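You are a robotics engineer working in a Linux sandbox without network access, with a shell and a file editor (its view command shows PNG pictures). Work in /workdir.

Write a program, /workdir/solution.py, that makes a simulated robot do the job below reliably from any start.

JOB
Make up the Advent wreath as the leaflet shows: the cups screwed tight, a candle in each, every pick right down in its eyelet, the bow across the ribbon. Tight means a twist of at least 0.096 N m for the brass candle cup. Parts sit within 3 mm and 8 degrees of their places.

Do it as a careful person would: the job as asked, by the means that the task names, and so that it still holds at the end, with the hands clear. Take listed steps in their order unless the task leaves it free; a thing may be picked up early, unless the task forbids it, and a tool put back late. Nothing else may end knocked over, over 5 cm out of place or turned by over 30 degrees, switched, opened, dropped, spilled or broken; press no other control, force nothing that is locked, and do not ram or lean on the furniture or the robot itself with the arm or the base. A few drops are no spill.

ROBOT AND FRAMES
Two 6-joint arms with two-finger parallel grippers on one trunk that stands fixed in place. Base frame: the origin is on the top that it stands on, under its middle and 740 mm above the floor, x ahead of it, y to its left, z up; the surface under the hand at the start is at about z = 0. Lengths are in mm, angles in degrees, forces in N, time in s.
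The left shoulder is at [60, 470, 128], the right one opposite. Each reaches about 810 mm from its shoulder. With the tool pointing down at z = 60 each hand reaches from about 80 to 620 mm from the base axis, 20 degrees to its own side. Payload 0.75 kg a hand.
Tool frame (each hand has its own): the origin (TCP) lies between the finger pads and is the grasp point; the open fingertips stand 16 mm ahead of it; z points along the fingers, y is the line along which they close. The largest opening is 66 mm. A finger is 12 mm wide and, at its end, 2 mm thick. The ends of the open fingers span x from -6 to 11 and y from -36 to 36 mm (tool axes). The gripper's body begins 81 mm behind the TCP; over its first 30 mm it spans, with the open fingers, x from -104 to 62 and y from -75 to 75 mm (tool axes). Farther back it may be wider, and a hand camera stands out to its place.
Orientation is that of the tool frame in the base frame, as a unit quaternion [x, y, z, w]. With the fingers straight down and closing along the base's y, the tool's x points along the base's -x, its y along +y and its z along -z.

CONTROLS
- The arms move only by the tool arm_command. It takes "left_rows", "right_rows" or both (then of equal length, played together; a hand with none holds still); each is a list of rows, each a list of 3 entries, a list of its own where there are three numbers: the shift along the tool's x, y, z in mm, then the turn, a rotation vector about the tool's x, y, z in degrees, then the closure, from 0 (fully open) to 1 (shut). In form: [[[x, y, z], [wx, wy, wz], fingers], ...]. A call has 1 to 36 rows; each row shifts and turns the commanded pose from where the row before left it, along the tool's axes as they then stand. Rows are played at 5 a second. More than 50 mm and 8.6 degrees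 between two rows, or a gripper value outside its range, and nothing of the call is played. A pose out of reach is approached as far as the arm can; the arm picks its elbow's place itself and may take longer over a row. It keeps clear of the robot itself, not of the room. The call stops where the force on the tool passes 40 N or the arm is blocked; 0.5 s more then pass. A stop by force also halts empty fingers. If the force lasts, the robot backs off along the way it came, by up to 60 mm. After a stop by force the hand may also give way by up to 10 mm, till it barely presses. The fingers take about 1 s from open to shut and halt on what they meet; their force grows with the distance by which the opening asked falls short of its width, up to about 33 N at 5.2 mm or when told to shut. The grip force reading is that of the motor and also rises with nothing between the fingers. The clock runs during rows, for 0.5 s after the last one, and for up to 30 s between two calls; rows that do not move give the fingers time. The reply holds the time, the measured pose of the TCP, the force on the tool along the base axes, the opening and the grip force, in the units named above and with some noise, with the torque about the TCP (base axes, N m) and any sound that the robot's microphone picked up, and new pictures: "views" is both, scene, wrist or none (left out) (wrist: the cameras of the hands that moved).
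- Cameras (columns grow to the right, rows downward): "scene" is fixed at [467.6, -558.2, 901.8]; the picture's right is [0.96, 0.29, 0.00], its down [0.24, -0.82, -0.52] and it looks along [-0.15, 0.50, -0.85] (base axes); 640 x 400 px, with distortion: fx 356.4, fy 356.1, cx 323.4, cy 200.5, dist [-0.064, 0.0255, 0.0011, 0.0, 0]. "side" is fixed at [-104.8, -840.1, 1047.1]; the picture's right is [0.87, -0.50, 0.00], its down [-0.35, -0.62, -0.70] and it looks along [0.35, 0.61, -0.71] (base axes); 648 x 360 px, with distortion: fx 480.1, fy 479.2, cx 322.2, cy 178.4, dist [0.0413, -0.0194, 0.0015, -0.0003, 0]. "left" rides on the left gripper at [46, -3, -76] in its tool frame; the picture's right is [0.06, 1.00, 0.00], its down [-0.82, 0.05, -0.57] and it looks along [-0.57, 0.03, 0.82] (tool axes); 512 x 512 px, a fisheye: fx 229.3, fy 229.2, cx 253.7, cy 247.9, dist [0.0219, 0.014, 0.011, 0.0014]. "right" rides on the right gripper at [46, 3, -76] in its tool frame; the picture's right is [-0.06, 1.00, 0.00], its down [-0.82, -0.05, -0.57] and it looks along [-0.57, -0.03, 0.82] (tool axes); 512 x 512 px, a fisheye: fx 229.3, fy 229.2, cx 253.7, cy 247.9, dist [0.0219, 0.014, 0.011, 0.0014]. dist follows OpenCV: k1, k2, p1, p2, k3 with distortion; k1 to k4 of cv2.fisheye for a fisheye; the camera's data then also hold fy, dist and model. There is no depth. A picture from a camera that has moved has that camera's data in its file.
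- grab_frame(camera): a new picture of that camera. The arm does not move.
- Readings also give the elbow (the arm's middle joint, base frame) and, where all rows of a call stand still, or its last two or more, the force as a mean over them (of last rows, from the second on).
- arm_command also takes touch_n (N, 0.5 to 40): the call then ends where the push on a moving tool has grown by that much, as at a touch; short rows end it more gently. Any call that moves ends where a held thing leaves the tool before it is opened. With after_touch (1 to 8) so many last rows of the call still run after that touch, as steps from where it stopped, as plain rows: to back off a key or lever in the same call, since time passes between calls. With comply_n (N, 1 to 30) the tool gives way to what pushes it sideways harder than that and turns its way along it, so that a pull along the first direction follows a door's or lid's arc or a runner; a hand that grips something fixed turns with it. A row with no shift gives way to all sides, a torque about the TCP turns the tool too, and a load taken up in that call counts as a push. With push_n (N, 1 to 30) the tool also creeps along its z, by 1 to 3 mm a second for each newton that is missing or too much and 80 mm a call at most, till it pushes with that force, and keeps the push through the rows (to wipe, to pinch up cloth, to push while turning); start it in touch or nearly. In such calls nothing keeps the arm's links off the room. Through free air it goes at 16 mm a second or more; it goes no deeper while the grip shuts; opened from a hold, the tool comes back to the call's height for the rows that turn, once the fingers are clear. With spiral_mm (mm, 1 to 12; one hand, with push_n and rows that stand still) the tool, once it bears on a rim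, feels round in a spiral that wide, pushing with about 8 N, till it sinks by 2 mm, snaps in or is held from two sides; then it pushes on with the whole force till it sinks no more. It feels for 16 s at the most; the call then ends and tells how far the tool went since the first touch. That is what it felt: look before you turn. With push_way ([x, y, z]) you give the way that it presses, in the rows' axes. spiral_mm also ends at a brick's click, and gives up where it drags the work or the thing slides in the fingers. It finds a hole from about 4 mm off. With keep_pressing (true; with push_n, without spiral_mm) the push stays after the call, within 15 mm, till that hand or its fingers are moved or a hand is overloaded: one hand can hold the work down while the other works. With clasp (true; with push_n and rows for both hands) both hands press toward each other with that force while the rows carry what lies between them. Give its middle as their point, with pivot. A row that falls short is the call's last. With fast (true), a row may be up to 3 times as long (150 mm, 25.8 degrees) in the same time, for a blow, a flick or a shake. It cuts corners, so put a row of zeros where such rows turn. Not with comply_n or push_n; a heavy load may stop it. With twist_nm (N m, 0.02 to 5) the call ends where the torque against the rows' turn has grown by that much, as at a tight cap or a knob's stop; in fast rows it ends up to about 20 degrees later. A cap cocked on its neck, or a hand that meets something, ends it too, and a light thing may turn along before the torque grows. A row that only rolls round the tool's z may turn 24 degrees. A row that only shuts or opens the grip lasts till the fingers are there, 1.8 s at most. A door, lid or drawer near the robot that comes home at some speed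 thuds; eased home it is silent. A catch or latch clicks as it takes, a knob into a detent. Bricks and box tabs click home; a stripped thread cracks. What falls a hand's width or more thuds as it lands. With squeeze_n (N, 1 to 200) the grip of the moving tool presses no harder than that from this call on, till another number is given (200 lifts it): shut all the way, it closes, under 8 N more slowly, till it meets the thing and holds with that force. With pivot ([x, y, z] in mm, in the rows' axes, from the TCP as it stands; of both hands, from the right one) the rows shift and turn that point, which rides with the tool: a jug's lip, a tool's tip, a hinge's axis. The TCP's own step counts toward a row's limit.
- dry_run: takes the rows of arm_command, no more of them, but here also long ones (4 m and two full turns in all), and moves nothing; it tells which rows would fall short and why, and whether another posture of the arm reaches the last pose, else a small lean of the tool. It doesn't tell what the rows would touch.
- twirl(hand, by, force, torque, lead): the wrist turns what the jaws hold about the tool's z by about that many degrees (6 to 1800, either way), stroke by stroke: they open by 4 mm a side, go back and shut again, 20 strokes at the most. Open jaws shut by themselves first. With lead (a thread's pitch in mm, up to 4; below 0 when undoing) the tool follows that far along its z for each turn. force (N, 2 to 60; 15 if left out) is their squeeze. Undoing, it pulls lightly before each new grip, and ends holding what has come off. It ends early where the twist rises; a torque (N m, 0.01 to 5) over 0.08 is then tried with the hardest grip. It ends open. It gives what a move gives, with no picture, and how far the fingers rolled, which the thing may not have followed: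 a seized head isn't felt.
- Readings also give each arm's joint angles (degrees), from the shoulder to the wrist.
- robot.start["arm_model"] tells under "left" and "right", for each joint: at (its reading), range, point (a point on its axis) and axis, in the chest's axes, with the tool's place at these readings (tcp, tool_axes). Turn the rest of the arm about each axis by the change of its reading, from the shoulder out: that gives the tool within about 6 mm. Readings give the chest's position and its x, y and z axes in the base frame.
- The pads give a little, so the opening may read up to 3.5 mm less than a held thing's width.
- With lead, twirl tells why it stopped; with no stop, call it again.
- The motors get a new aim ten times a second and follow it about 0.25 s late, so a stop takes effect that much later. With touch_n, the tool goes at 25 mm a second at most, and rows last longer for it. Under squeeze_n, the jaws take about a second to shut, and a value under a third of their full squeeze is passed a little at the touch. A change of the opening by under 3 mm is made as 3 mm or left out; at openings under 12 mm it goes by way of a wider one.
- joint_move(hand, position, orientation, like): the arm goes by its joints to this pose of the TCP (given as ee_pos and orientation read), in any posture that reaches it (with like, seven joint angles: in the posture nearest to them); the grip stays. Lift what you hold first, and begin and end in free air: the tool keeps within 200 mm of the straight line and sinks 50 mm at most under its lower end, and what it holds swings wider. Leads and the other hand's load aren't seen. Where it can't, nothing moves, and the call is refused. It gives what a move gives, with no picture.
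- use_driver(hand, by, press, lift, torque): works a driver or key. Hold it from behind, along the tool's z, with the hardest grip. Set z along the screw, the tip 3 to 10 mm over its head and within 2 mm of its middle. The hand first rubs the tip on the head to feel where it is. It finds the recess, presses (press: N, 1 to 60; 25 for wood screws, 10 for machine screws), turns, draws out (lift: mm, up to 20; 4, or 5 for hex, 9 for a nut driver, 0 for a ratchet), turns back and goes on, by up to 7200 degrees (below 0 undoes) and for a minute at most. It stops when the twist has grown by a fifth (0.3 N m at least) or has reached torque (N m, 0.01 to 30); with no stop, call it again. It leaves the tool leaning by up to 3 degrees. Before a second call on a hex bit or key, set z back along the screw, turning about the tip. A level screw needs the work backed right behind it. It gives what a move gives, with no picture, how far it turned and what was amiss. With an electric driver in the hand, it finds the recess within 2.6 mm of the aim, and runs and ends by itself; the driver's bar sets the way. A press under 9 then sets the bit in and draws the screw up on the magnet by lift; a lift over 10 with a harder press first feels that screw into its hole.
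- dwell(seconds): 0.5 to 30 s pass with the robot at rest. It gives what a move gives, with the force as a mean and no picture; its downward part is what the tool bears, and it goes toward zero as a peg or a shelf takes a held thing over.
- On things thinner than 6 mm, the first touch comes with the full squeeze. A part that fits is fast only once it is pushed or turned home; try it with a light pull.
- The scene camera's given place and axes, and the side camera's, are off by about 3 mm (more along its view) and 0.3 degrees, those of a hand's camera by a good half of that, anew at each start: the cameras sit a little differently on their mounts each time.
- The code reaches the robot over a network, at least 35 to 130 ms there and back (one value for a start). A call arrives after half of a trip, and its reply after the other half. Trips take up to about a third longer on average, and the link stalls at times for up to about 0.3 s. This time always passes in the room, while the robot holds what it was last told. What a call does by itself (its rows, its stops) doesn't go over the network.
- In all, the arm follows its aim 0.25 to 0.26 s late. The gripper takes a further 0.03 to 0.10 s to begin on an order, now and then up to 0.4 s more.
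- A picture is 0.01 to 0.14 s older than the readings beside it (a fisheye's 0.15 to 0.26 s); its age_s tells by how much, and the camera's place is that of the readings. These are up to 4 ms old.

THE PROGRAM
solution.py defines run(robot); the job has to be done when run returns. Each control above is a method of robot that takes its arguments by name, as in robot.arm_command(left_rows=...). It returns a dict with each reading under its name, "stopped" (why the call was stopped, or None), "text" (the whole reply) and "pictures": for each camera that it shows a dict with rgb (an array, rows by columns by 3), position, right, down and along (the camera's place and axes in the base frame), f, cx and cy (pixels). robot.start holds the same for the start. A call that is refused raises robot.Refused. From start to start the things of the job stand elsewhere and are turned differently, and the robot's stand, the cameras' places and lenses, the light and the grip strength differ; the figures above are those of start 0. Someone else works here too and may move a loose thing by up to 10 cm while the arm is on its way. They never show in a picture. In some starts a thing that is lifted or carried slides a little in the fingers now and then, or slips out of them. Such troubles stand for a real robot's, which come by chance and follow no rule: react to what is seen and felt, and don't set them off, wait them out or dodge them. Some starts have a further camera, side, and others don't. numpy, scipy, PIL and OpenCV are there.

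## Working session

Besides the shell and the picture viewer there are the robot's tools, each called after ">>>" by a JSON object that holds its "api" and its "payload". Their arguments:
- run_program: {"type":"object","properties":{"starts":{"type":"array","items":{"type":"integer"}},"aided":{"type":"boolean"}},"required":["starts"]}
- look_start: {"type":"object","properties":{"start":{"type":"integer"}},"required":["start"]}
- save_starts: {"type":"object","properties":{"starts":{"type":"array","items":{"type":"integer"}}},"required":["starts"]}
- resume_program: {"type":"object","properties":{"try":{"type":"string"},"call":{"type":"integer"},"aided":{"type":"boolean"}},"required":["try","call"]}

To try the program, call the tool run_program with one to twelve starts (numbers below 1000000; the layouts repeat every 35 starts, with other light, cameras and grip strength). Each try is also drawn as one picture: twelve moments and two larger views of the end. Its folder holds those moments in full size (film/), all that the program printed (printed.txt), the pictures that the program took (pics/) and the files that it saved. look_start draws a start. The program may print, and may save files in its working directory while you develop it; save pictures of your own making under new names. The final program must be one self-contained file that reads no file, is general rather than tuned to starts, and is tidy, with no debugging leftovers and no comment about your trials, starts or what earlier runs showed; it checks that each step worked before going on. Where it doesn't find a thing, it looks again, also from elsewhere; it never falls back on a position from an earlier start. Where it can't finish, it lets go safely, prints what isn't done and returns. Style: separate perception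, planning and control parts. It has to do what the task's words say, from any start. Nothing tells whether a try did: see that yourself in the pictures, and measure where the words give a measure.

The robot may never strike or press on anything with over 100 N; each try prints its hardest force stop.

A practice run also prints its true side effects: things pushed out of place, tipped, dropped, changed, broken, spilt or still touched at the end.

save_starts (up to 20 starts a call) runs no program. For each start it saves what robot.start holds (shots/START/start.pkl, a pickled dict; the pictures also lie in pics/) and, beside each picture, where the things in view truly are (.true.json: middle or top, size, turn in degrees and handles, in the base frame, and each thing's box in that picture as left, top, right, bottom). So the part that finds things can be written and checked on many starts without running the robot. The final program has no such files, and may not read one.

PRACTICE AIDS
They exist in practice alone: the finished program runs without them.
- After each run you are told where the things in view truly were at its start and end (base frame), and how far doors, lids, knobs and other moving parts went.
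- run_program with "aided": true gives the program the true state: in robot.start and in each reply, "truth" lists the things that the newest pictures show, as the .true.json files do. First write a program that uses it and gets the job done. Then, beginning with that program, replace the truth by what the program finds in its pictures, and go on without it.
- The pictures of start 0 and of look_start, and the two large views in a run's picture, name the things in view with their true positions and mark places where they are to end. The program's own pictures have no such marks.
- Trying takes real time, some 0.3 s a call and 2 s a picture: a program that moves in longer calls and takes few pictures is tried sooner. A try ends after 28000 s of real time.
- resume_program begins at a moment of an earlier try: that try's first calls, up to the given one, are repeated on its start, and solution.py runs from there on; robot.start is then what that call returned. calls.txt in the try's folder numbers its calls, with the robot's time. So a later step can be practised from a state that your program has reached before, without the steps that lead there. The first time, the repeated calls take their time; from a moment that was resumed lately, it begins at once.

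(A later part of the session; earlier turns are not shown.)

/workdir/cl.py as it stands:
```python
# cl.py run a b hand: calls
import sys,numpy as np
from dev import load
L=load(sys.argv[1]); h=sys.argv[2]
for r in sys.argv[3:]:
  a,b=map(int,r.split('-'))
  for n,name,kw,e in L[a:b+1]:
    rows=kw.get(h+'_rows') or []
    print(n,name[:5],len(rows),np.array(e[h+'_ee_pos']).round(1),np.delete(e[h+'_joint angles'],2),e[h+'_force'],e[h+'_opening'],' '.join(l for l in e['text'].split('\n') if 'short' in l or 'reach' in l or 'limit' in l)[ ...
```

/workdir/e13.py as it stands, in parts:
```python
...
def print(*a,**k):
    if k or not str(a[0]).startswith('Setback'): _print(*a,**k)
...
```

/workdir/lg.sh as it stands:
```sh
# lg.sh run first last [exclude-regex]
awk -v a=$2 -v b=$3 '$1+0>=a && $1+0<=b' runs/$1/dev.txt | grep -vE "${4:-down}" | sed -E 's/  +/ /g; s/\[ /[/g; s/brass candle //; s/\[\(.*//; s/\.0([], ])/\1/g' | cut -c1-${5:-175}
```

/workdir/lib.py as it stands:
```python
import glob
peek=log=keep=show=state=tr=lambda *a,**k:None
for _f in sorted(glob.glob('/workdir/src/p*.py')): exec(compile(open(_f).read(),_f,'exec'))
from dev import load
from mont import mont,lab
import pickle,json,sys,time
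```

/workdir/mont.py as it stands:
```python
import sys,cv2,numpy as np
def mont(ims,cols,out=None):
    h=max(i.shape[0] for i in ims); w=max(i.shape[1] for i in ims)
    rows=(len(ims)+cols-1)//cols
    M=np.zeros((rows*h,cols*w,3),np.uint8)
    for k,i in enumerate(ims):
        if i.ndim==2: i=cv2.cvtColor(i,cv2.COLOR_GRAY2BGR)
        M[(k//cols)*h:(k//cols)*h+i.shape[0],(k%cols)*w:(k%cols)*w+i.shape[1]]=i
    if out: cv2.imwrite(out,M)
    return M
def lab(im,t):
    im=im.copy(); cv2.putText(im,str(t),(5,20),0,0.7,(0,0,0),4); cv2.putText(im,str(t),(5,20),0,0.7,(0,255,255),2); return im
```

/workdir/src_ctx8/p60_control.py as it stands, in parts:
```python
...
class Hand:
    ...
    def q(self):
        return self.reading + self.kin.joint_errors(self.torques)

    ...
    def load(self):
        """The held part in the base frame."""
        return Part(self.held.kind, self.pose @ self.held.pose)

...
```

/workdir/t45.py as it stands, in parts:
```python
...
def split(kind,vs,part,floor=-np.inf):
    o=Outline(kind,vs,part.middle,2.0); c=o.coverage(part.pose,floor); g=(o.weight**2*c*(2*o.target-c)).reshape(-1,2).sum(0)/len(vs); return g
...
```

>>> {"api": "run_program", "payload": {"starts": [114,129,127,128,130,120,132,116,131,115], "aided": true}}

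```text
start 114: the program ran to its end; ended at 2386 s after 1519 calls; force stops 0; side effects: none; picture: runs/025_start114/film.png
truly, at the start (base frame, mm): fir ring middle [380.0, -51.0, 32.0], turned -89.0 degrees; advent candle middle [458.0, 131.0, 63.0], turned -89.0 degrees; advent candle middle [456.0, 191.0, 63.0], turned -89.0 degrees; advent candle middle [455.0, 251.0, 63.0], turned -89.0 degrees; advent candle middle [453.0, 311.0, 63.0], turned -89.0 degrees; red bauble pick middle [469.0, -261.0, 39.0], turned 18.0 degrees; pine cone pick middle [449.0, -319.0, 45.0], turned -89.0 degrees; gold bauble pick middle [451.0, -399.0, 40.0], turned -89.0 degrees; gold bauble pick middle [357.0, -241.0, 40.0], turned -89.0 degrees; red bauble pick middle [359.0, -321.0, 40.0], turned -89.0 degrees; pine cone pick middle [361.0, -401.0, 45.0], turned -89.0 degrees; stiff bow pick middle [198.0, -322.0, 19.0], turned 6.0 degrees; brass candle cup middle [387.0, 157.0, 28.0], turned 25.0 degrees; brass candle cup middle [345.0, 288.0, 28.0], turned 132.0 degrees; brass candle cup middle [260.0, 152.0, 28.0], turned -69.0 degrees; brass candle cup middle [264.0, 271.0, 28.0], turned -89.0 degrees
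truly, at the end (base frame, mm): fir ring middle [374.0, -46.0, 32.0], turned -92.0 degrees; advent candle middle [302.0, -111.0, 107.0], turned -153.0 degrees; advent candle middle [436.0, -115.0, 107.0], turned 147.0 degrees; advent candle middle [441.0, 20.0, 107.0], turned -121.0 degrees; advent candle middle [307.0, 24.0, 107.0], turned -131.0 degrees; red bauble pick middle [350.0, 47.0, 52.0], turned 172.0 degrees; pine cone pick middle [393.0, -138.0, 57.0], turned -64.0 degrees; gold bauble pick middle [464.0, -24.0, 52.0], turned -19.0 degrees; gold bauble pick middle [463.0, -73.0, 52.0], turned -93.0 degrees; red bauble pick middle [344.0, -137.0, 52.0], turned -45.0 degrees; pine cone pick middle [399.0, 46.0, 57.0], turned -64.0 degrees; stiff bow pick middle [276.0, -43.0, 44.0], turned -90.0 degrees; brass candle cup middle [302.0, -111.0, 60.0], turned -43.0 degrees; brass candle cup middle [441.0, 20.0, 60.0], turned 106.0 degrees; brass candle cup middle [437.0, -115.0, 60.0], turned -91.0 degrees; brass candle cup middle [307.0, 24.0, 60.0], turned -122.0 degrees
The wreath is made up.

start 129: the program ran to its end; ended at 2336 s after 1375 calls; force stops 0; side effects: none; picture: runs/025_start129/film.png
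truly, at the start (base frame, mm): fir ring middle [344.0, -10.0, 32.0], turned -91.0 degrees; advent candle middle [430.0, 169.0, 63.0], turned -91.0 degrees; advent candle middle [431.0, 229.0, 63.0], turned -91.0 degrees; advent candle middle [432.0, 289.0, 63.0], turned -91.0 degrees; advent candle middle [433.0, 349.0, 63.0], turned -91.0 degrees; red bauble pick middle [425.0, -208.0, 39.0], turned 32.0 degrees; pine cone pick middle [402.0, -281.0, 45.0], turned -91.0 degrees; gold bauble pick middle [383.0, -380.0, 39.0], turned -144.0 degrees; gold bauble pick middle [314.0, -199.0, 40.0], turned -91.0 degrees; red bauble pick middle [312.0, -279.0, 40.0], turned -91.0 degrees; pine cone pick middle [286.0, -339.0, 43.0], turned 166.0 degrees; stiff bow pick middle [163.0, -239.0, 30.0], turned 142.0 degrees; brass candle cup middle [355.0, 182.0, 28.0], turned 144.0 degrees; brass candle cup middle [335.0, 325.0, 28.0], turned -87.0 degrees; brass candle cup middle [149.0, 212.0, 20.0], turned 63.0 degrees; brass candle cup middle [201.0, 305.0, 28.0], turned -102.0 degrees
truly, at the end (base frame, mm): fir ring middle [342.0, -10.0, 32.0], turned -92.0 degrees; advent candle middle [430.0, 169.0, 63.0], turned -91.0 degrees; advent candle middle [431.0, 229.0, 63.0], turned -91.0 degrees; advent candle middle [432.0, 289.0, 63.0], turned -91.0 degrees; advent candle middle [433.0, 349.0, 63.0], turned -91.0 degrees; red bauble pick middle [337.0, -46.0, 23.0], turned -86.0 degrees; pine cone pick middle [362.0, -102.0, 57.0], turned -61.0 degrees; gold bauble pick middle [433.0, 12.0, 52.0], turned 33.0 degrees; gold bauble pick middle [431.0, -38.0, 52.0], turned -107.0 degrees; red bauble pick middle [312.0, -279.0, 40.0], turned -91.0 degrees; pine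 cone pick middle [368.0, 81.0, 57.0], turned -176.0 degrees; stiff bow pick middle [163.0, -239.0, 30.0], turned 142.0 degrees; brass candle cup middle [271.0, -75.0, 60.0], turned 110.0 degrees; brass candle cup middle [409.0, 55.0, 60.0], turned -112.0 degrees; brass candle cup middle [405.0, -79.0, 60.0], turned 159.0 degrees; brass candle cup middle [275.0, 60.0, 60.0], turned -115.0 degrees
Giving up: the red bauble could not be fitted.
Not done: red bauble, red bauble, bow, candle, candle, candle, candle.

start 127: the program ran to its end; ended at 2538 s after 1613 calls; force stops 0; side effects: none; picture: runs/025_start127/film.png
truly, at the start (base frame, mm): fir ring middle [362.0, -1.0, 32.0], turned -89.0 degrees; advent candle middle [442.0, 180.0, 63.0], turned -89.0 degrees; advent candle middle [441.0, 240.0, 63.0], turned -89.0 degrees; advent candle middle [440.0, 300.0, 63.0], turned -89.0 degrees; advent candle middle [440.0, 360.0, 63.0], turned -89.0 degrees; red bauble pick middle [428.0, -190.0, 40.0], turned -89.0 degrees; pine cone pick middle [429.0, -270.0, 45.0], turned -89.0 degrees; gold bauble pick middle [408.0, -374.0, 38.0], turned 64.0 degrees; gold bauble pick middle [338.0, -192.0, 40.0], turned -89.0 degrees; red bauble pick middle [304.0, -243.0, 38.0], turned -174.0 degrees; pine cone pick middle [321.0, -360.0, 44.0], turned -50.0 degrees; stiff bow pick middle [250.0, -161.0, 30.0], turned 170.0 degrees; brass candle cup middle [347.0, 198.0, 28.0], turned -89.0 degrees; brass candle cup middle [380.0, 284.0, 28.0], turned 112.0 degrees; brass candle cup middle [253.0, 211.0, 28.0], turned 152.0 degrees; brass candle cup middle [191.0, 380.0, 28.0], turned -162.0 degrees
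truly, at the end (base frame, mm): fir ring middle [360.0, -4.0, 32.0], turned -89.0 degrees; advent candle middle [292.0, -73.0, 107.0], turned -161.0 degrees; advent candle middle [426.0, -70.0, 107.0], turned -158.0 degrees; advent candle middle [423.0, 64.0, 107.0], turned -123.0 degrees; advent candle middle [289.0, 61.0, 107.0], turned -123.0 degrees; red bauble pick middle [335.0, -96.0, 52.0], turned -62.0 degrees; pine cone pick middle [384.0, -95.0, 57.0], turned -78.0 degrees; gold bauble pick middle [448.0, 22.0, 52.0], turned 148.0 degrees; gold bauble pick middle [450.0, -26.0, 52.0], turned -91.0 degrees; red bauble pick middle [331.0, 87.0, 52.0], turned -154.0 degrees; pine cone pick middle [380.0, 88.0, 57.0], turned 16.0 degrees; stiff bow pick middle [262.0, -7.0, 44.0], turned 92.0 degrees; brass candle cup middle [292.0, -73.0, 60.0], turned -127.0 degrees; brass candle cup middle [423.0, 64.0, 60.0], turned 69.0 degrees; brass candle cup middle [426.0, -70.0, 60.0], turned 149.0 degrees; brass candle cup middle [289.0, 61.0, 60.0], turned 152.0 degrees
The wreath is made up.

start 128: the program ran to its end; ended at 2432 s after 1495 calls; force stops 0; side effects: none; picture: runs/025_start128/film.png
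truly, at the start (base frame, mm): fir ring middle [364.0, -42.0, 32.0], turned -92.0 degrees; advent candle middle [453.0, 135.0, 63.0], turned -92.0 degrees; advent candle middle [455.0, 195.0, 63.0], turned -92.0 degrees; advent candle middle [457.0, 255.0, 63.0], turned -92.0 degrees; advent candle middle [459.0, 315.0, 63.0], turned -92.0 degrees; red bauble pick middle [434.0, -213.0, 39.0], turned 137.0 degrees; pine cone pick middle [453.0, -284.0, 43.0], turned 137.0 degrees; gold bauble pick middle [439.0, -395.0, 38.0], turned -14.0 degrees; gold bauble pick middle [330.0, -231.0, 40.0], turned -92.0 degrees; red bauble pick middle [327.0, -311.0, 40.0], turned -92.0 degrees; pine cone pick middle [286.0, -404.0, 43.0], turned -133.0 degrees; stiff bow pick middle [187.0, -268.0, 20.0], turned 19.0 degrees; brass candle cup middle [330.0, 174.0, 28.0], turned 122.0 degrees; brass candle cup middle [352.0, 257.0, 28.0], turned 58.0 degrees; brass candle cup middle [172.0, 194.0, 20.0], turned -139.0 degrees; brass candle cup middle [245.0, 341.0, 28.0], turned -133.0 degrees
truly, at the end (base frame, mm): fir ring middle [364.0, -47.0, 32.0], turned -91.0 degrees; advent candle middle [292.0, -113.0, 107.0], turned -157.0 degrees; advent candle middle [427.0, -116.0, 107.0], turned 150.0 degrees; advent candle middle [430.0, 18.0, 107.0], turned -125.0 degrees; advent candle middle [296.0, 22.0, 107.0], turned -133.0 degrees; red bauble pick middle [335.0, -138.0, 52.0], turned -82.0 degrees; pine cone pick middle [384.0, -139.0, 57.0], turned 167.0 degrees; gold bauble pick middle [454.0, -25.0, 52.0], turned 41.0 degrees; gold bauble pick middle [453.0, -74.0, 52.0], turned -97.0 degrees; red bauble pick middle [339.0, 45.0, 52.0], turned -51.0 degrees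; pine cone pick middle [389.0, 44.0, 57.0], turned -125.0 degrees; stiff bow pick middle [267.0, -45.0, 44.0], turned -92.0 degrees; brass candle cup middle [292.0, -112.0, 60.0], turned 110.0 degrees; brass candle cup middle [427.0, -116.0, 60.0], turned -35.0 degrees; brass candle cup middle [430.0, 18.0, 60.0], turned -29.0 degrees; brass candle cup middle [296.0, 22.0, 60.0], turned -177.0 degrees
The wreath is made up.

start 130: the program ran to its end; ended at 2319 s after 1442 calls; force stops 0; side effects: none; picture: runs/025_start130/film.png
truly, at the start (base frame, mm): fir ring middle [390.0, -27.0, 32.0], turned -85.0 degrees; advent candle middle [457.0, 160.0, 63.0], turned -85.0 degrees; advent candle middle [451.0, 220.0, 63.0], turned -85.0 degrees; advent candle middle [446.0, 279.0, 63.0], turned -85.0 degrees; advent candle middle [441.0, 339.0, 63.0], turned -85.0 degrees; red bauble pick middle [470.0, -211.0, 40.0], turned -85.0 degrees; pine cone pick middle [477.0, -290.0, 45.0], turned -85.0 degrees; gold bauble pick middle [486.0, -391.0, 39.0], turned 112.0 degrees; gold bauble pick middle [380.0, -219.0, 40.0], turned -85.0 degrees; red bauble pick middle [388.0, -298.0, 40.0], turned -85.0 degrees; pine cone pick middle [395.0, -378.0, 45.0], turned -85.0 degrees; stiff bow pick middle [310.0, -365.0, 30.0], turned -45.0 degrees; brass candle cup middle [313.0, 187.0, 28.0], turned -52.0 degrees; brass candle cup middle [315.0, 272.0, 28.0], turned 105.0 degrees; brass candle cup middle [154.0, 159.0, 16.0], turned 68.0 degrees; brass candle cup middle [251.0, 317.0, 28.0], turned -173.0 degrees
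truly, at the end (base frame, mm): fir ring middle [392.0, -17.0, 32.0], turned -84.0 degrees; advent candle middle [330.0, -91.0, 107.0], turned -159.0 degrees; advent candle middle [464.0, -77.0, 107.0], turned 149.0 degrees; advent candle middle [450.0, 56.0, 107.0], turned -128.0 degrees; advent candle middle [317.0, 43.0, 107.0], turned -113.0 degrees; red bauble pick middle [375.0, -111.0, 52.0], turned -115.0 degrees; pine cone pick middle [424.0, -106.0, 57.0], turned -63.0 degrees; gold bauble pick middle [479.0, 17.0, 52.0], turned 32.0 degrees; gold bauble pick middle [484.0, -33.0, 52.0], turned -58.0 degrees; red bauble pick middle [357.0, 72.0, 52.0], turned -42.0 degrees; pine cone pick middle [406.0, 77.0, 57.0], turned -51.0 degrees; stiff bow pick middle [296.0, -27.0, 44.0], turned 95.0 degrees; brass candle cup middle [330.0, -91.0, 60.0], turned -50.0 degrees; brass candle cup middle [450.0, 56.0, 60.0], turned -126.0 degrees; brass candle cup middle [464.0, -77.0, 60.0], turned 40.0 degrees; brass candle cup middle [317.0, 43.0, 60.0], turned 156.0 degrees
The wreath is made up.

start 120: the program ran to its end; ended at 2406 s after 1474 calls; force stops 0; side effects: none; picture: runs/025_start120/film.png
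truly, at the start (base frame, mm): fir ring middle [290.0, 33.0, 32.0], turned 0.0 degrees; advent candle middle [426.0, 205.0, 63.0], turned -86.0 degrees; advent candle middle [422.0, 265.0, 63.0], turned -86.0 degrees; advent candle middle [418.0, 325.0, 63.0], turned -86.0 degrees; advent candle middle [414.0, 385.0, 63.0], turned -86.0 degrees; red bauble pick middle [432.0, -165.0, 40.0], turned -86.0 degrees; pine cone pick middle [469.0, -239.0, 43.0], turned 59.0 degrees; gold bauble pick middle [420.0, -323.0, 38.0], turned -75.0 degrees; gold bauble pick middle [342.0, -172.0, 40.0], turned -86.0 degrees; red bauble pick middle [348.0, -251.0, 40.0], turned -86.0 degrees; pine cone pick middle [354.0, -331.0, 45.0], turned -86.0 degrees; stiff bow pick middle [171.0, -263.0, 18.0], turned -113.0 degrees; brass candle cup middle [330.0, 218.0, 28.0], turned -86.0 degrees; brass candle cup middle [346.0, 335.0, 28.0], turned -121.0 degrees; brass candle cup middle [182.0, 249.0, 28.0], turned 163.0 degrees; brass candle cup middle [211.0, 380.0, 28.0], turned 64.0 degrees
truly, at the end (base frame, mm): fir ring middle [289.0, 35.0, 32.0], turned -1.0 degrees; advent candle middle [355.0, -36.0, 107.0], turned -144.0 degrees; advent candle middle [357.0, 98.0, 107.0], turned -127.0 degrees; advent candle middle [222.0, 101.0, 107.0], turned -144.0 degrees; advent candle middle [221.0, -34.0, 107.0], turned -155.0 degrees; red bauble pick middle [380.0, 7.0, 52.0], turned -58.0 degrees; pine cone pick middle [381.0, 56.0, 57.0], turned 125.0 degrees; gold bauble pick middle [266.0, 125.0, 52.0], turned 175.0 degrees; gold bauble pick middle [315.0, 124.0, 52.0], turned -71.0 degrees; red bauble pick middle [197.0, 9.0, 52.0], turned -28.0 degrees; pine cone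 pick middle [197.0, 58.0, 57.0], turned -57.0 degrees; stiff bow pick middle [287.0, -63.0, 44.0], turned 179.0 degrees; brass candle cup middle [355.0, -36.0, 60.0], turned -115.0 degrees; brass candle cup middle [222.0, 100.0, 60.0], turned -164.0 degrees; brass candle cup middle [357.0, 99.0, 60.0], turned 164.0 degrees; brass candle cup middle [220.0, -34.0, 60.0], turned 13.0 degrees
The wreath is made up.

start 132: the program ran to its end; ended at 2245 s after 1395 calls; force stops 0; side effects: none; picture: runs/025_start132/film.png
truly, at the start (base frame, mm): fir ring middle [285.0, -16.0, 32.0], turned -3.0 degrees; advent candle middle [378.0, 164.0, 63.0], turned -85.0 degrees; advent candle middle [373.0, 223.0, 63.0], turned -85.0 degrees; advent candle middle [368.0, 283.0, 63.0], turned -85.0 degrees; advent candle middle [363.0, 343.0, 63.0], turned -85.0 degrees; red bauble pick middle [389.0, -207.0, 40.0], turned -85.0 degrees; pine cone pick middle [396.0, -286.0, 45.0], turned -85.0 degrees; gold bauble pick middle [426.0, -355.0, 38.0], turned -132.0 degrees; gold bauble pick middle [274.0, -209.0, 38.0], turned 73.0 degrees; red bauble pick middle [306.0, -294.0, 40.0], turned -85.0 degrees; pine cone pick middle [313.0, -374.0, 45.0], turned -85.0 degrees; stiff bow pick middle [178.0, -270.0, 30.0], turned 44.0 degrees; brass candle cup middle [282.0, 176.0, 28.0], turned -85.0 degrees; brass candle cup middle [260.0, 241.0, 28.0], turned 88.0 degrees; brass candle cup middle [133.0, 173.0, 28.0], turned 62.0 degrees; brass candle cup middle [162.0, 347.0, 28.0], turned -72.0 degrees
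truly, at the end (base frame, mm): fir ring middle [275.0, -7.0, 32.0], turned -9.0 degrees; advent candle middle [329.0, -86.0, 107.0], turned -134.0 degrees; advent candle middle [351.0, 46.0, 107.0], turned -146.0 degrees; advent candle middle [219.0, 69.0, 107.0], turned -159.0 degrees; advent candle middle [197.0, -64.0, 107.0], turned -127.0 degrees; red bauble pick middle [361.0, -48.0, 52.0], turned -59.0 degrees; pine cone pick middle [369.0, 1.0, 57.0], turned -62.0 degrees; gold bauble pick middle [265.0, 86.0, 52.0], turned -116.0 degrees; gold bauble pick middle [314.0, 78.0, 52.0], turned 56.0 degrees; red bauble pick middle [179.0, -18.0, 52.0], turned -12.0 degrees; pine cone pick middle [188.0, 31.0, 57.0], turned -21.0 degrees; stiff bow pick middle [259.0, -102.0, 44.0], turned -6.0 degrees; brass candle cup middle [329.0, -86.0, 60.0], turned -104.0 degrees; brass candle cup middle [219.0, 69.0, 60.0], turned 61.0 degrees; brass candle cup middle [351.0, 47.0, 60.0], turned 26.0 degrees; brass candle cup middle [197.0, -64.0, 60.0], turned -85.0 degrees
The wreath is made up.

start 116: the program ran to its end; ended at 2360 s after 1492 calls; force stops 0; side effects: none; picture: runs/025_start116/film.png
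truly, at the start (base frame, mm): fir ring middle [388.0, -43.0, 32.0], turned -88.0 degrees; advent candle middle [465.0, 140.0, 63.0], turned -88.0 degrees; advent candle middle [463.0, 200.0, 63.0], turned -88.0 degrees; advent candle middle [462.0, 260.0, 63.0], turned -88.0 degrees; advent candle middle [460.0, 320.0, 63.0], turned -88.0 degrees; red bauble pick middle [457.0, -231.0, 40.0], turned -88.0 degrees; pine cone pick middle [460.0, -311.0, 45.0], turned -88.0 degrees; gold bauble pick middle [483.0, -367.0, 39.0], turned 33.0 degrees; gold bauble pick middle [367.0, -234.0, 40.0], turned -88.0 degrees; red bauble pick middle [370.0, -314.0, 40.0], turned -88.0 degrees; pine cone pick middle [372.0, -394.0, 45.0], turned -88.0 degrees; stiff bow pick middle [274.0, -297.0, 32.0], turned -38.0 degrees; brass candle cup middle [308.0, 126.0, 28.0], turned 161.0 degrees; brass candle cup middle [310.0, 280.0, 28.0], turned 46.0 degrees; brass candle cup middle [241.0, 211.0, 28.0], turned 14.0 degrees; brass candle cup middle [267.0, 369.0, 17.0], turned 34.0 degrees
truly, at the end (base frame, mm): fir ring middle [389.0, -42.0, 32.0], turned -87.0 degrees; advent candle middle [322.0, -112.0, 107.0], turned -142.0 degrees; advent candle middle [456.0, -106.0, 107.0], turned 149.0 degrees; advent candle middle [450.0, 28.0, 107.0], turned -137.0 degrees; advent candle middle [316.0, 22.0, 107.0], turned -138.0 degrees; red bauble pick middle [366.0, -135.0, 52.0], turned -60.0 degrees; pine cone pick middle [415.0, -132.0, 57.0], turned -62.0 degrees; gold bauble pick middle [477.0, -13.0, 52.0], turned -58.0 degrees; gold bauble pick middle [479.0, -62.0, 52.0], turned -72.0 degrees; red bauble pick middle [358.0, 48.0, 52.0], turned -44.0 degrees; pine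 cone pick middle [407.0, 51.0, 57.0], turned -108.0 degrees; stiff bow pick middle [291.0, -46.0, 44.0], turned 93.0 degrees; brass candle cup middle [322.0, -112.0, 60.0], turned 161.0 degrees; brass candle cup middle [450.0, 28.0, 60.0], turned 27.0 degrees; brass candle cup middle [457.0, -106.0, 60.0], turned -29.0 degrees; brass candle cup middle [316.0, 22.0, 60.0], turned -10.0 degrees
The wreath is made up.

start 131: the program ran to its end; ended at 2142 s after 1412 calls; force stops 0; side effects: none; picture: runs/025_start131/film.png
truly, at the start (base frame, mm): fir ring middle [364.0, -32.0, 32.0], turned -89.0 degrees; advent candle middle [443.0, 150.0, 63.0], turned -89.0 degrees; advent candle middle [442.0, 210.0, 63.0], turned -89.0 degrees; advent candle middle [441.0, 270.0, 63.0], turned -89.0 degrees; advent candle middle [439.0, 330.0, 63.0], turned -89.0 degrees; red bauble pick middle [431.0, -221.0, 40.0], turned -89.0 degrees; pine cone pick middle [461.0, -273.0, 43.0], turned 159.0 degrees; gold bauble pick middle [434.0, -381.0, 40.0], turned -89.0 degrees; gold bauble pick middle [341.0, -223.0, 40.0], turned -89.0 degrees; red bauble pick middle [322.0, -299.0, 39.0], turned -157.0 degrees; pine cone pick middle [371.0, -399.0, 43.0], turned -89.0 degrees; stiff bow pick middle [207.0, -265.0, 30.0], turned -104.0 degrees; brass candle cup middle [392.0, 169.0, 28.0], turned 160.0 degrees; brass candle cup middle [365.0, 289.0, 28.0], turned 165.0 degrees; brass candle cup middle [262.0, 231.0, 28.0], turned 170.0 degrees; brass candle cup middle [162.0, 260.0, 17.0], turned -38.0 degrees
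truly, at the end (base frame, mm): fir ring middle [361.0, -30.0, 32.0], turned -90.0 degrees; advent candle middle [291.0, -97.0, 107.0], turned -161.0 degrees; advent candle middle [425.0, -98.0, 107.0], turned 150.0 degrees; advent candle middle [426.0, 37.0, 107.0], turned -125.0 degrees; advent candle middle [292.0, 37.0, 107.0], turned -125.0 degrees; red bauble pick middle [334.0, -122.0, 52.0], turned -122.0 degrees; pine cone pick middle [383.0, -122.0, 57.0], turned -179.0 degrees; gold bauble pick middle [451.0, -6.0, 52.0], turned -27.0 degrees; gold bauble pick middle [451.0, -55.0, 52.0], turned -96.0 degrees; red bauble pick middle [335.0, 61.0, 52.0], turned 47.0 degrees; pine cone pick middle [384.0, 62.0, 57.0], turned -76.0 degrees; stiff bow pick middle [264.0, -30.0, 44.0], turned -90.0 degrees; brass candle cup middle [291.0, -97.0, 60.0], turned 103.0 degrees; brass candle cup middle [426.0, 37.0, 60.0], turned 154.0 degrees; brass candle cup middle [426.0, -98.0, 60.0], turned -126.0 degrees; brass candle cup middle [292.0, 37.0, 60.0], turned -23.0 degrees
The wreath is made up.

start 115: the program ran to its end; ended at 2035 s after 1300 calls; force stops 0; side effects: none; picture: runs/025_start115/film.png
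truly, at the start (base frame, mm): fir ring middle [378.0, 12.0, 32.0], turned -86.0 degrees; advent candle middle [448.0, 197.0, 63.0], turned -86.0 degrees; advent candle middle [444.0, 257.0, 63.0], turned -86.0 degrees; advent candle middle [439.0, 317.0, 63.0], turned -86.0 degrees; advent candle middle [435.0, 377.0, 63.0], turned -86.0 degrees; red bauble pick middle [455.0, -173.0, 40.0], turned -86.0 degrees; pine cone pick middle [460.0, -253.0, 45.0], turned -86.0 degrees; gold bauble pick middle [429.0, -346.0, 38.0], turned 8.0 degrees; gold bauble pick middle [365.0, -179.0, 40.0], turned -86.0 degrees; red bauble pick middle [371.0, -259.0, 40.0], turned -86.0 degrees; pine cone pick middle [376.0, -339.0, 45.0], turned -86.0 degrees; stiff bow pick middle [222.0, -252.0, 30.0], turned -179.0 degrees; brass candle cup middle [352.0, 211.0, 28.0], turned -86.0 degrees; brass candle cup middle [378.0, 344.0, 28.0], turned -65.0 degrees; brass candle cup middle [214.0, 262.0, 28.0], turned 168.0 degrees; brass candle cup middle [174.0, 346.0, 28.0], turned 37.0 degrees
truly, at the end (base frame, mm): fir ring middle [375.0, 7.0, 32.0], turned -89.0 degrees; advent candle middle [307.0, -61.0, 107.0], turned -147.0 degrees; advent candle middle [441.0, -59.0, 107.0], turned -137.0 degrees; advent candle middle [439.0, 75.0, 107.0], turned -118.0 degrees; advent candle middle [305.0, 73.0, 107.0], turned -119.0 degrees; red bauble pick middle [350.0, -85.0, 52.0], turned -133.0 degrees; pine cone pick middle [399.0, -85.0, 57.0], turned -63.0 degrees; gold bauble pick middle [464.0, 33.0, 52.0], turned 39.0 degrees; gold bauble pick middle [465.0, -17.0, 52.0], turned -76.0 degrees; red bauble pick middle [347.0, 98.0, 52.0], turned -72.0 degrees; pine cone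 pick middle [396.0, 99.0, 57.0], turned -104.0 degrees; stiff bow pick middle [278.0, 6.0, 44.0], turned -89.0 degrees; brass candle cup middle [307.0, -61.0, 60.0], turned -93.0 degrees; brass candle cup middle [439.0, 75.0, 60.0], turned -84.0 degrees; brass candle cup middle [441.0, -60.0, 60.0], turned 135.0 degrees; brass candle cup middle [305.0, 73.0, 60.0], turned -97.0 degrees
The wreath is made up.
```

```bash
cd /workdir; grep "TROUBLE\|EXC" runs/025*/dev.txt | cut -c10-140; grep -n "=====" runs/025_start129/dev.txt | tail -3
```

```text
start116/dev.txt:412 686 TROUBLE the left arm stopped in row 7 (left hand): the held thing left the tool; the commanded pose is now
start127/dev.txt:1462 2291 TROUBLE the candle is not where it was
start128/dev.txt:1052 1707 TROUBLE the right hand meets something on its way
start129/dev.txt:1177 1912 TROUBLE the red bauble is not seen clearly in the hand
start129/dev.txt:1226 2021 TROUBLE neither hand can get at the red bauble
start129/dev.txt:1273 2119 TROUBLE neither hand can get at the red bauble
start129/dev.txt:1321 2217 TROUBLE neither hand can get at the red bauble
start129/dev.txt:1368 2323 TROUBLE neither hand can get at the red bauble
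start130/dev.txt:480 788 TROUBLE the cup has come off its stud
250:995 1557 ===== gold bauble 7
268:1046 1649 ===== gold bauble 8
288:1136 1827 ===== red bauble 5
```

```bash
cd /workdir && sh lg.sh 025_start129 1136 1230 zzz 210 | head -40; cat fv.py; python fv.py 025_start129 1136-1227
```

```text
1136 1827 done gold bauble [431.3 15.7 62.8] T1 q0.88
1136 1827 seated? [2. 3.3 0.8] [2. 3.3 0.8] askew 0 True
1136 1827 TRUE gold bauble pick [433, 12, 52] yaw 33 tilt 0 [26, 77] 
1136 1827 lying 569.3996988932291 568.7416178385416
1136 1827 ===== red bauble 5
1144 1846 examine red bauble [489.7 -206.6 20.7] T151 q0.89
1144 1846 TRUE red bauble pick [494, -211, 32] yaw 138 tilt 152 [0, 65] 
1144 1846 grasp right cost 25.2 0 -115.0
1147 1856 hover red bauble [489.6 -205.9 22.5] T151 q0.92
1152 1862 at [0.4 0.1 0.8]
1153 1864 closed r [488.8 -207.8 29.3] F [-0.7 -0.8 1.5] op 26.1 23.4 
1157 1871 held moved [4.8 -0.1 -9.1 -0.6 -6.8 7.9] tip [-24.6 -4.6 -20.8] op 26.1 0.18 0.33 0.34
1157 1871 held red bauble [5.6 -0.1 -1.8] T58 q1.00
1157 1871 handover to left 0 25 [290. -0. 200.] [56.2 11.3 89.7 28.5 47.8 93.6]
1163 1886 hover red bauble [291.4 4.7 205.1] T89 q0.74
1168 1892 at [-0.1 1.7 0.1]
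1169 1898 closed l [284.6 11. 201.1] F [-1.1 3. -1.2] op 31.6 22.1 
1177 1912 held moved [-0.1 0.2 -0. -0.9 12. 0.8] tip [22.7 0.9 36.9] op 0 0.03 0.05 0.13
1177 1912 held red bauble [1.1 0.2 8.1] T143 q1.00
1177 1912 TROUBLE the red bauble is not seen clearly in the hand
1189 1930 locate ring 6.321946144104004 [338.5 -7. 177.5] was [336.5 -8.2 177.5]
1218 1972 survey red [311. -277. 52.] T0 q0.79; cand [429. 292. 61.] T0 q0.83; cand [430. 353. 61.] T0 q0.84; cand [429. 232. 63.] T0 q0.82; cand [428. 172. 61.] T0 q0.80; bow [162. -238. 41.] T0 q0.85; red [32
1226 2021 examine red bauble [325.4 -44.2 25.5] T66 q0.81
1226 2021 TRUE red bauble pick [337, -46, 23] yaw -86 tilt 70 [-2, 49] 
1226 2021 TROUBLE neither hand can get at the red bauble
# fv.py run first-last [tags] [cols]: montage of fit overlays
import sys,glob,cv2
from mont import *
ims=[]
for run in sys.argv[1].split(','):
  for f in sorted(glob.glob(f'runs/{run}/fit/*.*')):
    n,tag=f.split('/')[-1][:-4].split('_')
    if any(int(p.split('-')[0])<=int(n)<=int(p.split('-')[-1]) for p in sys.argv[2].split(',')) and (len(sys.argv)<4 or sys.argv[3]=='all' or tag in sys.argv[3].split(',')): ims.append(cv2.resize(cv2.imread(f),(240,240)))
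mont(ims[:42],min(len(ims),int(sys.argv[4]) if len(sys.argv)>4 else 6),'v/a.png'); print(len(ims))
11
```

View /workdir/v/a.png

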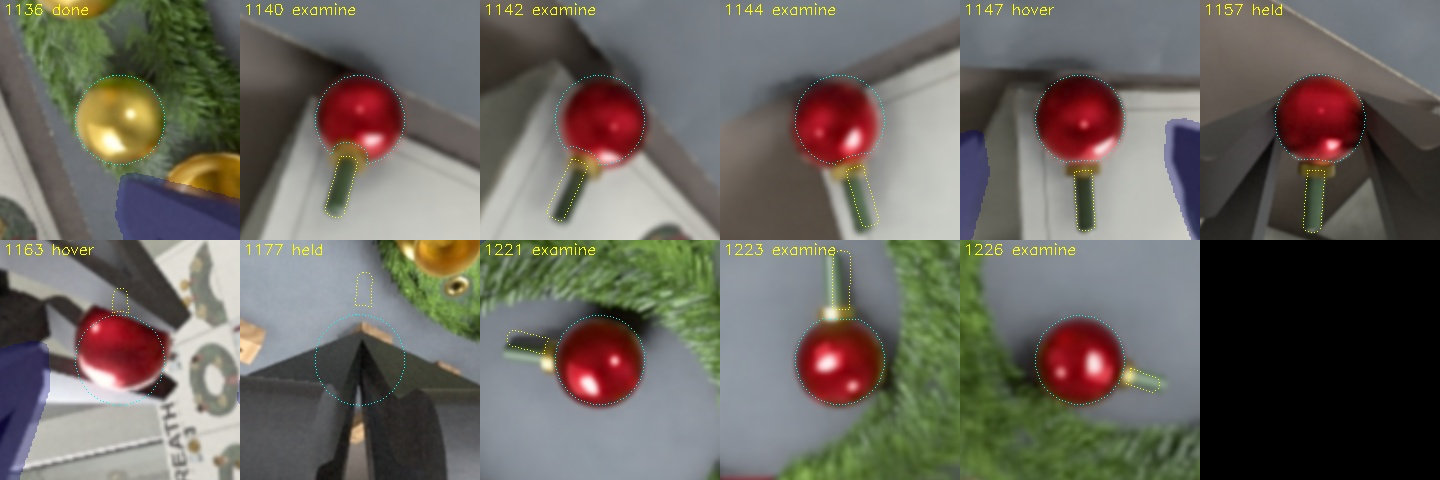

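```bash
cd /workdir && python - <<'EOF'
import json,glob
for s in (3,):
    t=json.load(open(glob.glob(f'shots/{s}/pics/*scene.true.json')[0]))['things']
    print([x for x in t if x['name']=='fir ring'][0])
EOF
sh lg.sh 025_start127 1450 1512 "zzz" 170 | head -12; echo; sh lg.sh 025_start128 1035 1125 "survey" 170 | head -22; echo; sh lg.sh 025_start130 440 545 "down\|survey" 170 | tail -32; python fv.py 025_start127 1455-1462 >/dev/null; cp v/a.png v/b.png; python fv.py 025_start130 470-535; python - <<'EOF'
import cv2,numpy as np
a,b=cv2.imread('/workdir/v/a.png'),cv2.imread('/workdir/v/b.png'); w=max(a.shape[1],b.shape[1])
cv2.imwrite('/workdir/v/a.png',np.vstack([np.pad(i,((0,0),(0,w-i.shape[1]),(0,0))) for i in (b,a)]))
EOF
```

```text
{'name': 'fir ring', 'centre': [350.0, -16.0, 32.0], 'size': [260.0, 256.0, 40.0], 'yaw': -89.0, 'tilt': 0, 'foot_top_z': [12.0, 52.0], 'box': [289, 173, 382, 255]}
1451 2263 done candle [430.4 -69. 107. ] T2 q0.88
1451 2263 seated? [0.6 -0.1 0. ] [0.6 0. 0.1] askew 0 False
1451 2263 TRUE advent candle [426, -70, 107] yaw -158 tilt 0 [57, 158] 
1451 2263 ===== candle 2
1458 2276 examine candle [443.3 301.1 61.5] T0 q0.94
1458 2276 TRUE advent candle [441, 300, 63] yaw -89 tilt 0 [12, 113] 
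1458 2276 grasp left cost 1.4 22 29.999999999999996
1462 2291 hover candle [444.7 301.1 60.6] T0 q0.31
1462 2291 TROUBLE the candle is not where it was
1473 2306 locate ring 5.298182010650635 [360. -2. 182.] was [360.3 -4.1 182. ]
1502 2348 survey cand [445. 301. 60.] T0 q0.84; cand [445. 361. 61.] T0 q0.84;
1511 2400 examine candle [444. 301.3 61. ] T0 q0.86

1043 1693 examine red bauble [472.1 -144.9 23.3] T75 q0.85
1043 1693 TRUE red bauble pick [482, -143, 23] yaw 39 tilt 67 [-6, 52] 
1043 1693 grasp right cost 49.7 0 72.0
1046 1700 hover red bauble [471.8 -143.3 23.3] T75 q0.89
1052 1707 TROUBLE the right hand meets something on its way
1063 1723 locate ring 6.251266002655029 [362.5 -50. 178. ] was [363.8 -51.8 178. ]
1100 1816 examine red bauble [473.2 -145.4 23.8] T67 q0.86
1100 1816 TRUE red bauble pick [482, -143, 23] yaw 39 tilt 67 [-6, 52] 
1100 1816 grasp right cost 13.1 0 62.0
1103 1823 hover red bauble [471.5 -144.2 22.5] T67 q0.89
1108 1829 at [-0.5 0.1 0.4]
1109 1831 closed r [470.9 -144.4 31.3] F [-0.2 0.2 5.3] op 28 23.7 
1115 1842 held moved [0.1 0.8 -0. -1.8 4.2 3.5] tip [33.4 3.3 21.9] op 28 0.53 0.61 0.61
1115 1842 held red bauble [0.5 0.8 7.5] T114 q1.00
1117 1846 seat 5 [5] [334.5 -142.9 44.9] ring [362.3 -52. 178. ]

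442 726 down [-0.5 1.6 11.2] [-0. -0.4 7.4] [-0.7 -0.2 4. ] [-0.6 -0.3 1.9] [0. -0.4 1.1] [0.3 0.2 -0.1] [0.5 0.1 -1.9] [0.5 0. -1.9]
442 726 poke 0 [-0.4 0.3 -1.9] end [-0. -0.3] [-0.4 2.1 2.6] 27.4
443 726 TRUE cup [450, 50, 63] yaw 125 tilt 0 [47, 79] 
447 732 done cup [447.2 53.7 66. ] T3 q0.92
447 732 seated? [-2.6 1. 2.5] [-1.8 0.3 0.5] askew 0 False
447 732 TRUE cup [449, 50, 63] yaw 125 tilt 0 [47, 79] 
447 732 screw left lean 0 span 300
450 739 cup cup [447.9 52.7 63.6] T0 q0.97
450 739 TRUE cup [449, 50, 63] yaw 125 tilt 0 [47, 79] 
453 744 at [0.6 -0.2 0.3]
454 746 closed l [448.1 51.9 85.5] F [3.5 -3.9 -0.1] op 27.4 24.3 
475 771 twist 305 [-3. -1. -1. 1. -4. 1. -2. 1. -1. -1. -1. -1. -2. -0. -0. 2. -0. -1. 2. 2.] [2.4 -3.9 3.7] 27.4
480 788 cup cup [452.6 58. 62.6] T0 q0.27
480 788 TRUE cup [516, 133, 28] yaw 123 tilt 36 [-2, 57] 
480 788 TROUBLE the cup has come off its stud
491 806 locate ring 7.240133285522461 [388.5 -20.5 187. ] was [389.4 -21.7 187. ]
520 850 survey red [473. -207. 52.] T0 q0.81; red [391. -296. 51.] T0 q0.81; cand [436. 343. 61.] T0 q0.83; cand [454. 164. 62.] T0 q0.77; cand [442. 282. 63.] T0 q0.73; 
528 892 examine cup [514.3 137.5 28.6] T39 q0.92
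528 892 TRUE cup [516, 133, 28] yaw 123 tilt 36 [-2, 57] 
528 892 grasp left cost 3.4 13 35.0
531 898 hover cup [513.4 136.7 26.5] T39 q0.93
536 904 at [-1. -1.1 -1.9]
537 906 closed l [504.4 134.1 42.2] F [2. -1.7 0.1] op 27 24.7 
541 916 held moved [0.6 0.4 -3.1 3.9 -0.8 -0.8] tip [18.2 -0.7 27. ] op 27 0.40 0.63 0.63
541 916 held cup [9.2 0.4 13.8] T146 q1.00
543 919 seat 2 [2, 5, 9] [448.3 53.6 45.1] ring [389.5 -20.8 186.8]
5
```

View /workdir/v/a.png

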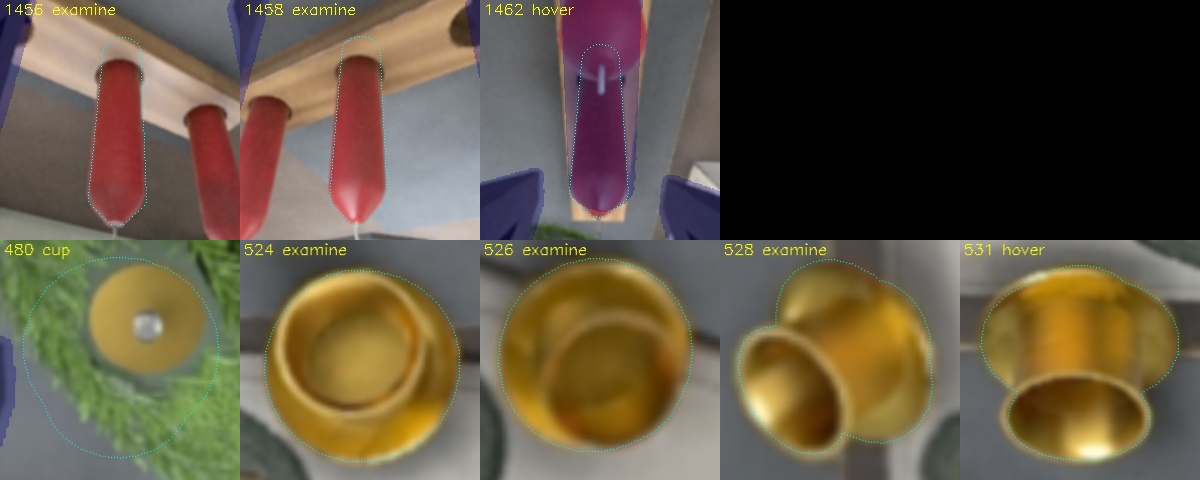

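```bash
cd /workdir && python cl.py 025_start130 left 453-480 | cut -c1-130 | awk 'NR%2==1 || NR>22'; sh lg.sh 025_start130 420 442 "down" 170 | tail -8; grep -h -A3 "screw " runs/025*/dev.txt | grep -c "screw"; cat tw2.py | head -30
```

```text
453 arm_c 3 [447.8  42.3  82.3] [ 48.5  50.9  37.   -2.   90.1 151.8] [1.2, -1.7, -0.4] 46.2 
455 arm_c 2 [447.4  41.6  84.3] [ 48.5  50.4  37.6  -1.8  89.5 151.8] [5.0, -4.1, 0.8] 27.4 
457 arm_c 3 [446.8  40.9  87.5] [ 48.5  50.1  37.6  -1.4  89.5 121.9] [1.8, -3.2, 2.1] 27.4 
459 arm_c 3 [447.6  39.4  88. ] [48.4 50.6 36.5 -1.1 89.9 92. ] [-1.9, 2.7, 1.2] 27.4 
461 arm_c 3 [446.6  38.8  88. ] [48.4 50.7 36.4 -0.8 90.1 61.6] [0.1, -1.7, 7.5] 27.4 
463 arm_c 3 [446.4  39.5  88. ] [48.4 51.3 35.2 -0.9 91.4 31.8] [-1.0, 1.0, 0.9] 27.4 
465 arm_c 3 [447.3  40.2  87.8] [48.3 52.1 33.6 -0.9 92.5  1.8] [-5.6, 3.5, 1.0] 27.4 
467 arm_c 3 [448.   39.2  87.7] [ 48.5  52.2  33.5  -1.4  92.2 -28.3] [-0.6, 0.0, 3.5] 27.4 
469 arm_c 3 [446.   38.1  87.2] [ 48.8  52.4  33.2  -1.7  92.6 -58.2] [-1.8, 1.0, 3.8] 27.4 
471 arm_c 3 [444.2  38.   87.3] [ 49.   51.5  35.1  -1.8  91.5 -88.1] [3.9, -4.8, 3.7] 27.4 
473 arm_c 3 [445.1  38.7  87.5] [  49.    51.3   35.2   -2.1   91.3 -118. ] [1.5, -3.4, 2.5] 27.4 
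475 arm_c 3 [444.6  38.8  87.6] [  49.    50.9   36.1   -2.2   90.8 -148. ] [2.4, -3.9, 3.7] 27.4 
476 arm_c 2 [444.6  37.8  93.3] [  49.    50.7   35.3   -2.    91.3 -148. ] [-0.3, 0.8, -0.3] 27.4 
477 arm_c 2 [445.1  36.8  89.3] [  49.    50.8   36.    -1.8   90.4 -148. ] [2.8, -4.1, 2.1] 46.2 
478 arm_c 36 [450.2  41.3  91.6] [48.4 52.7 31.8 -2.  93.7 26.8] [-0.2, 1.4, -0.7] 46.2 
479 arm_c 26 [448.6  42.8 102.8] [ 48.4  51.4  32.2  -1.9  94.2 152.2] [3.6, -4.6, 0.8] 46.2 
480 arm_c 1 [448.7  42.7 102.8] [ 48.4  51.4  32.2  -1.9  94.2 152.2] [3.6, -4.4, 0.2] 46.2 
421 706 seat 2 [2, 5, 9] [449.8 52.7 44.6] ring [390.3 -21.4 186.2]
430 716 poke -1 [-0.5 5.1 2.4] end [0.7 -1. ] [2.1 -2.6 3.8] 27.4
431 716 TRUE cup [454, 53, 68] yaw 124 tilt 2 [51, 84] 
442 726 poke 0 [-0.4 0.3 -1.9] end [-0. -0.3] [-0.4 2.1 2.6] 27.4
41
import sys,dev,numpy as np,re,glob,pickle
from scipy.spatial.transform import Rotation as R
out=[]
for d in sorted(glob.glob('runs/%s_*'%sys.argv[1])):
    lines=open(d+'/dev.txt').read().split('\n'); L=None
    seq=None
    for l in lines:
        if ' screw ' in l: seq=[]; head=l.split(None,2)[2]
        if seq is None: continue
        m=re.match(r'(\d+) \d+ +TRUE brass candle cup \[.*?, .*?, (.*?)\] yaw (\S+) .*\], (\S+)\)\]',l)
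        if m: seq.append((int(m[1]),float(m[2]),float(m[3])-float(m[4]),float(m[4])))
        if '=====' in l or 'TROUBLE' in l:
            if len(seq)>2:
                L=L or dev.load(d[5:])
                tot=np.cumsum([0]+[(a[2]-b[2]+20)%360-20 for a,b in zip(seq,seq[1:])])
                ok='=====' in l; k=-2 if ok else -1
                end=int(l.split()[0]); pts=[]; base=[]
                for kk in range(len(seq)+k+1):
                    q0=None
                    for n,name,kw,e in L[seq[kk][0]:(seq[kk+1][0] if kk+1<len(seq) else end)]:
                        h='left' if 'left_rows' in kw else 'right'
                        rows=kw.get(h+'_rows')
                        if not rows or rows[0][2]<1: continue
                        Rm=R.from_quat(e[h+'_orientation']); y=np.degrees(np.arctan2(*Rm.apply([0,1,0])[1::-1]))
                        if q0 is None: q0=y; a=tot[kk]
                        da=(q0-y+180)%360-180; a+=da; q0=y
                        if da>2: pts.append((a,e[h+'_ft_torque'][2],-Rm.apply([0,0,1])@e[h+'_ft_torque'],e[h+'_opening']))
                pts=np.array(pts); out.append((d,head,pts))
                b=np.median(pts[pts[:,0]<900,2]) if (pts[:,0]<900).any() else 0
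                print(d[14:],head[6:],'z',seq[0][1],'tot',tot[-1] if ok else 'X','ring',seq[-1][3]-seq[0][3],'base %.3f'%b,' '.join('%.0f'%(100*(p[2]-b)) for p in pts[-9:]),'@%.0f'%pts[-1,0])
```

```bash
cd /workdir && cat > t55.py <<'EOF'
from rv import *
rows=[]
for d in sorted(glob.glob('runs/02[245]_*')):
    L={n:(name,kw,{k:v for k,v in e.items() if k!='pictures'}) for n,name,kw,e in load(d[5:])}; lines=open(d+'/dev.txt').readlines()
    for i,l in enumerate(lines):
        if '   twist ' in l:
            n=int(l.split()[0]); h='left' if 'left_rows' in L[n][1] else 'right'
            if n+2 not in L: continue
            P=np.array([L[k][2][h+'_ee_pos'] for k in (n,n+1,n+2)]); q=L[n][2][h+'_joint angles']
            k=n
            while L[k][1].get(h+'_rows') and L[k][1][h+'_rows'][0][2]==1: k-=1
            Z=np.array([L[j][2][h+'_ee_pos'][2] for j in range(k,n+1)])
            rows.append((q[3],P[1,2]-P[0,2],P[2,2]-P[0,2],Z[3]-Z[0]))
A=np.array(rows)
for a,b in itertools.pairwise((20,30,35,40,45,50,60,80,150)):
    m=(A[:,0]>=a)&(A[:,0]<b)
    if m.any(): print(a,b,m.sum(),*[np.percentile(A[m,j],[0,10,50,90,100]) for j in (1,2,3)])
EOF
python t55.py; grep -h "screw " runs/025*/dev.txt | awk '{print $4,$6,$8}' | sort | uniq -c | sort -k4n | tr '\n' ';'
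```

```text
20 30 1 [-0.1 -0.1 -0.1 -0.1 -0.1] [-2.9 -2.9 -2.9 -2.9 -2.9] [-0.4 -0.4 -0.4 -0.4 -0.4]
30 35 25 [-0.2 -0.2  0.   0.5  1.6] [-4.5 -2.   0.   0.5  8. ] [-3.8 -1.7 -0.3  0.3  4.1]
35 40 50 [-0.4 -0.2  0.   1.2  5.7] [-5.6 -1.   0.1  2.7  5.7] [-5.7 -2.8 -0.8  1.4  4.9]
40 45 37 [-0.3 -0.1  0.   0.5  3.1] [-4.1 -1.3  0.   1.   3.5] [-4.3 -2.5 -0.2  1.   3.5]
45 50 18 [-1.2 -0.2 -0.   0.   0.1] [-3.5 -0.6 -0.1  0.5  1. ] [-3.6 -2.5 -0.7  0.1  7. ]
50 60 84 [-0.7 -0.1  0.   0.4  0.9] [-1.6 -0.3  0.   0.9  2.3] [-4.7 -2.9 -0.9  0.3  1.6]
60 80 145 [-0.2 -0.1  0.   0.1  0.4] [-1.9 -0.4  0.   0.3  1.2] [-3.4 -2.5 -0.8  0.1  2.2]
80 150 159 [-0.3 -0.1  0.   0.   0.7] [-0.8 -0.2  0.   0.1  1.4] [-3.3 -1.5 -0.7 -0.1  2.1]
      1 left 26 130;      1 left 18 140;      1 left 26 140;      1 left 10 160;     18 right 0 300;     19 left 0 300;
```

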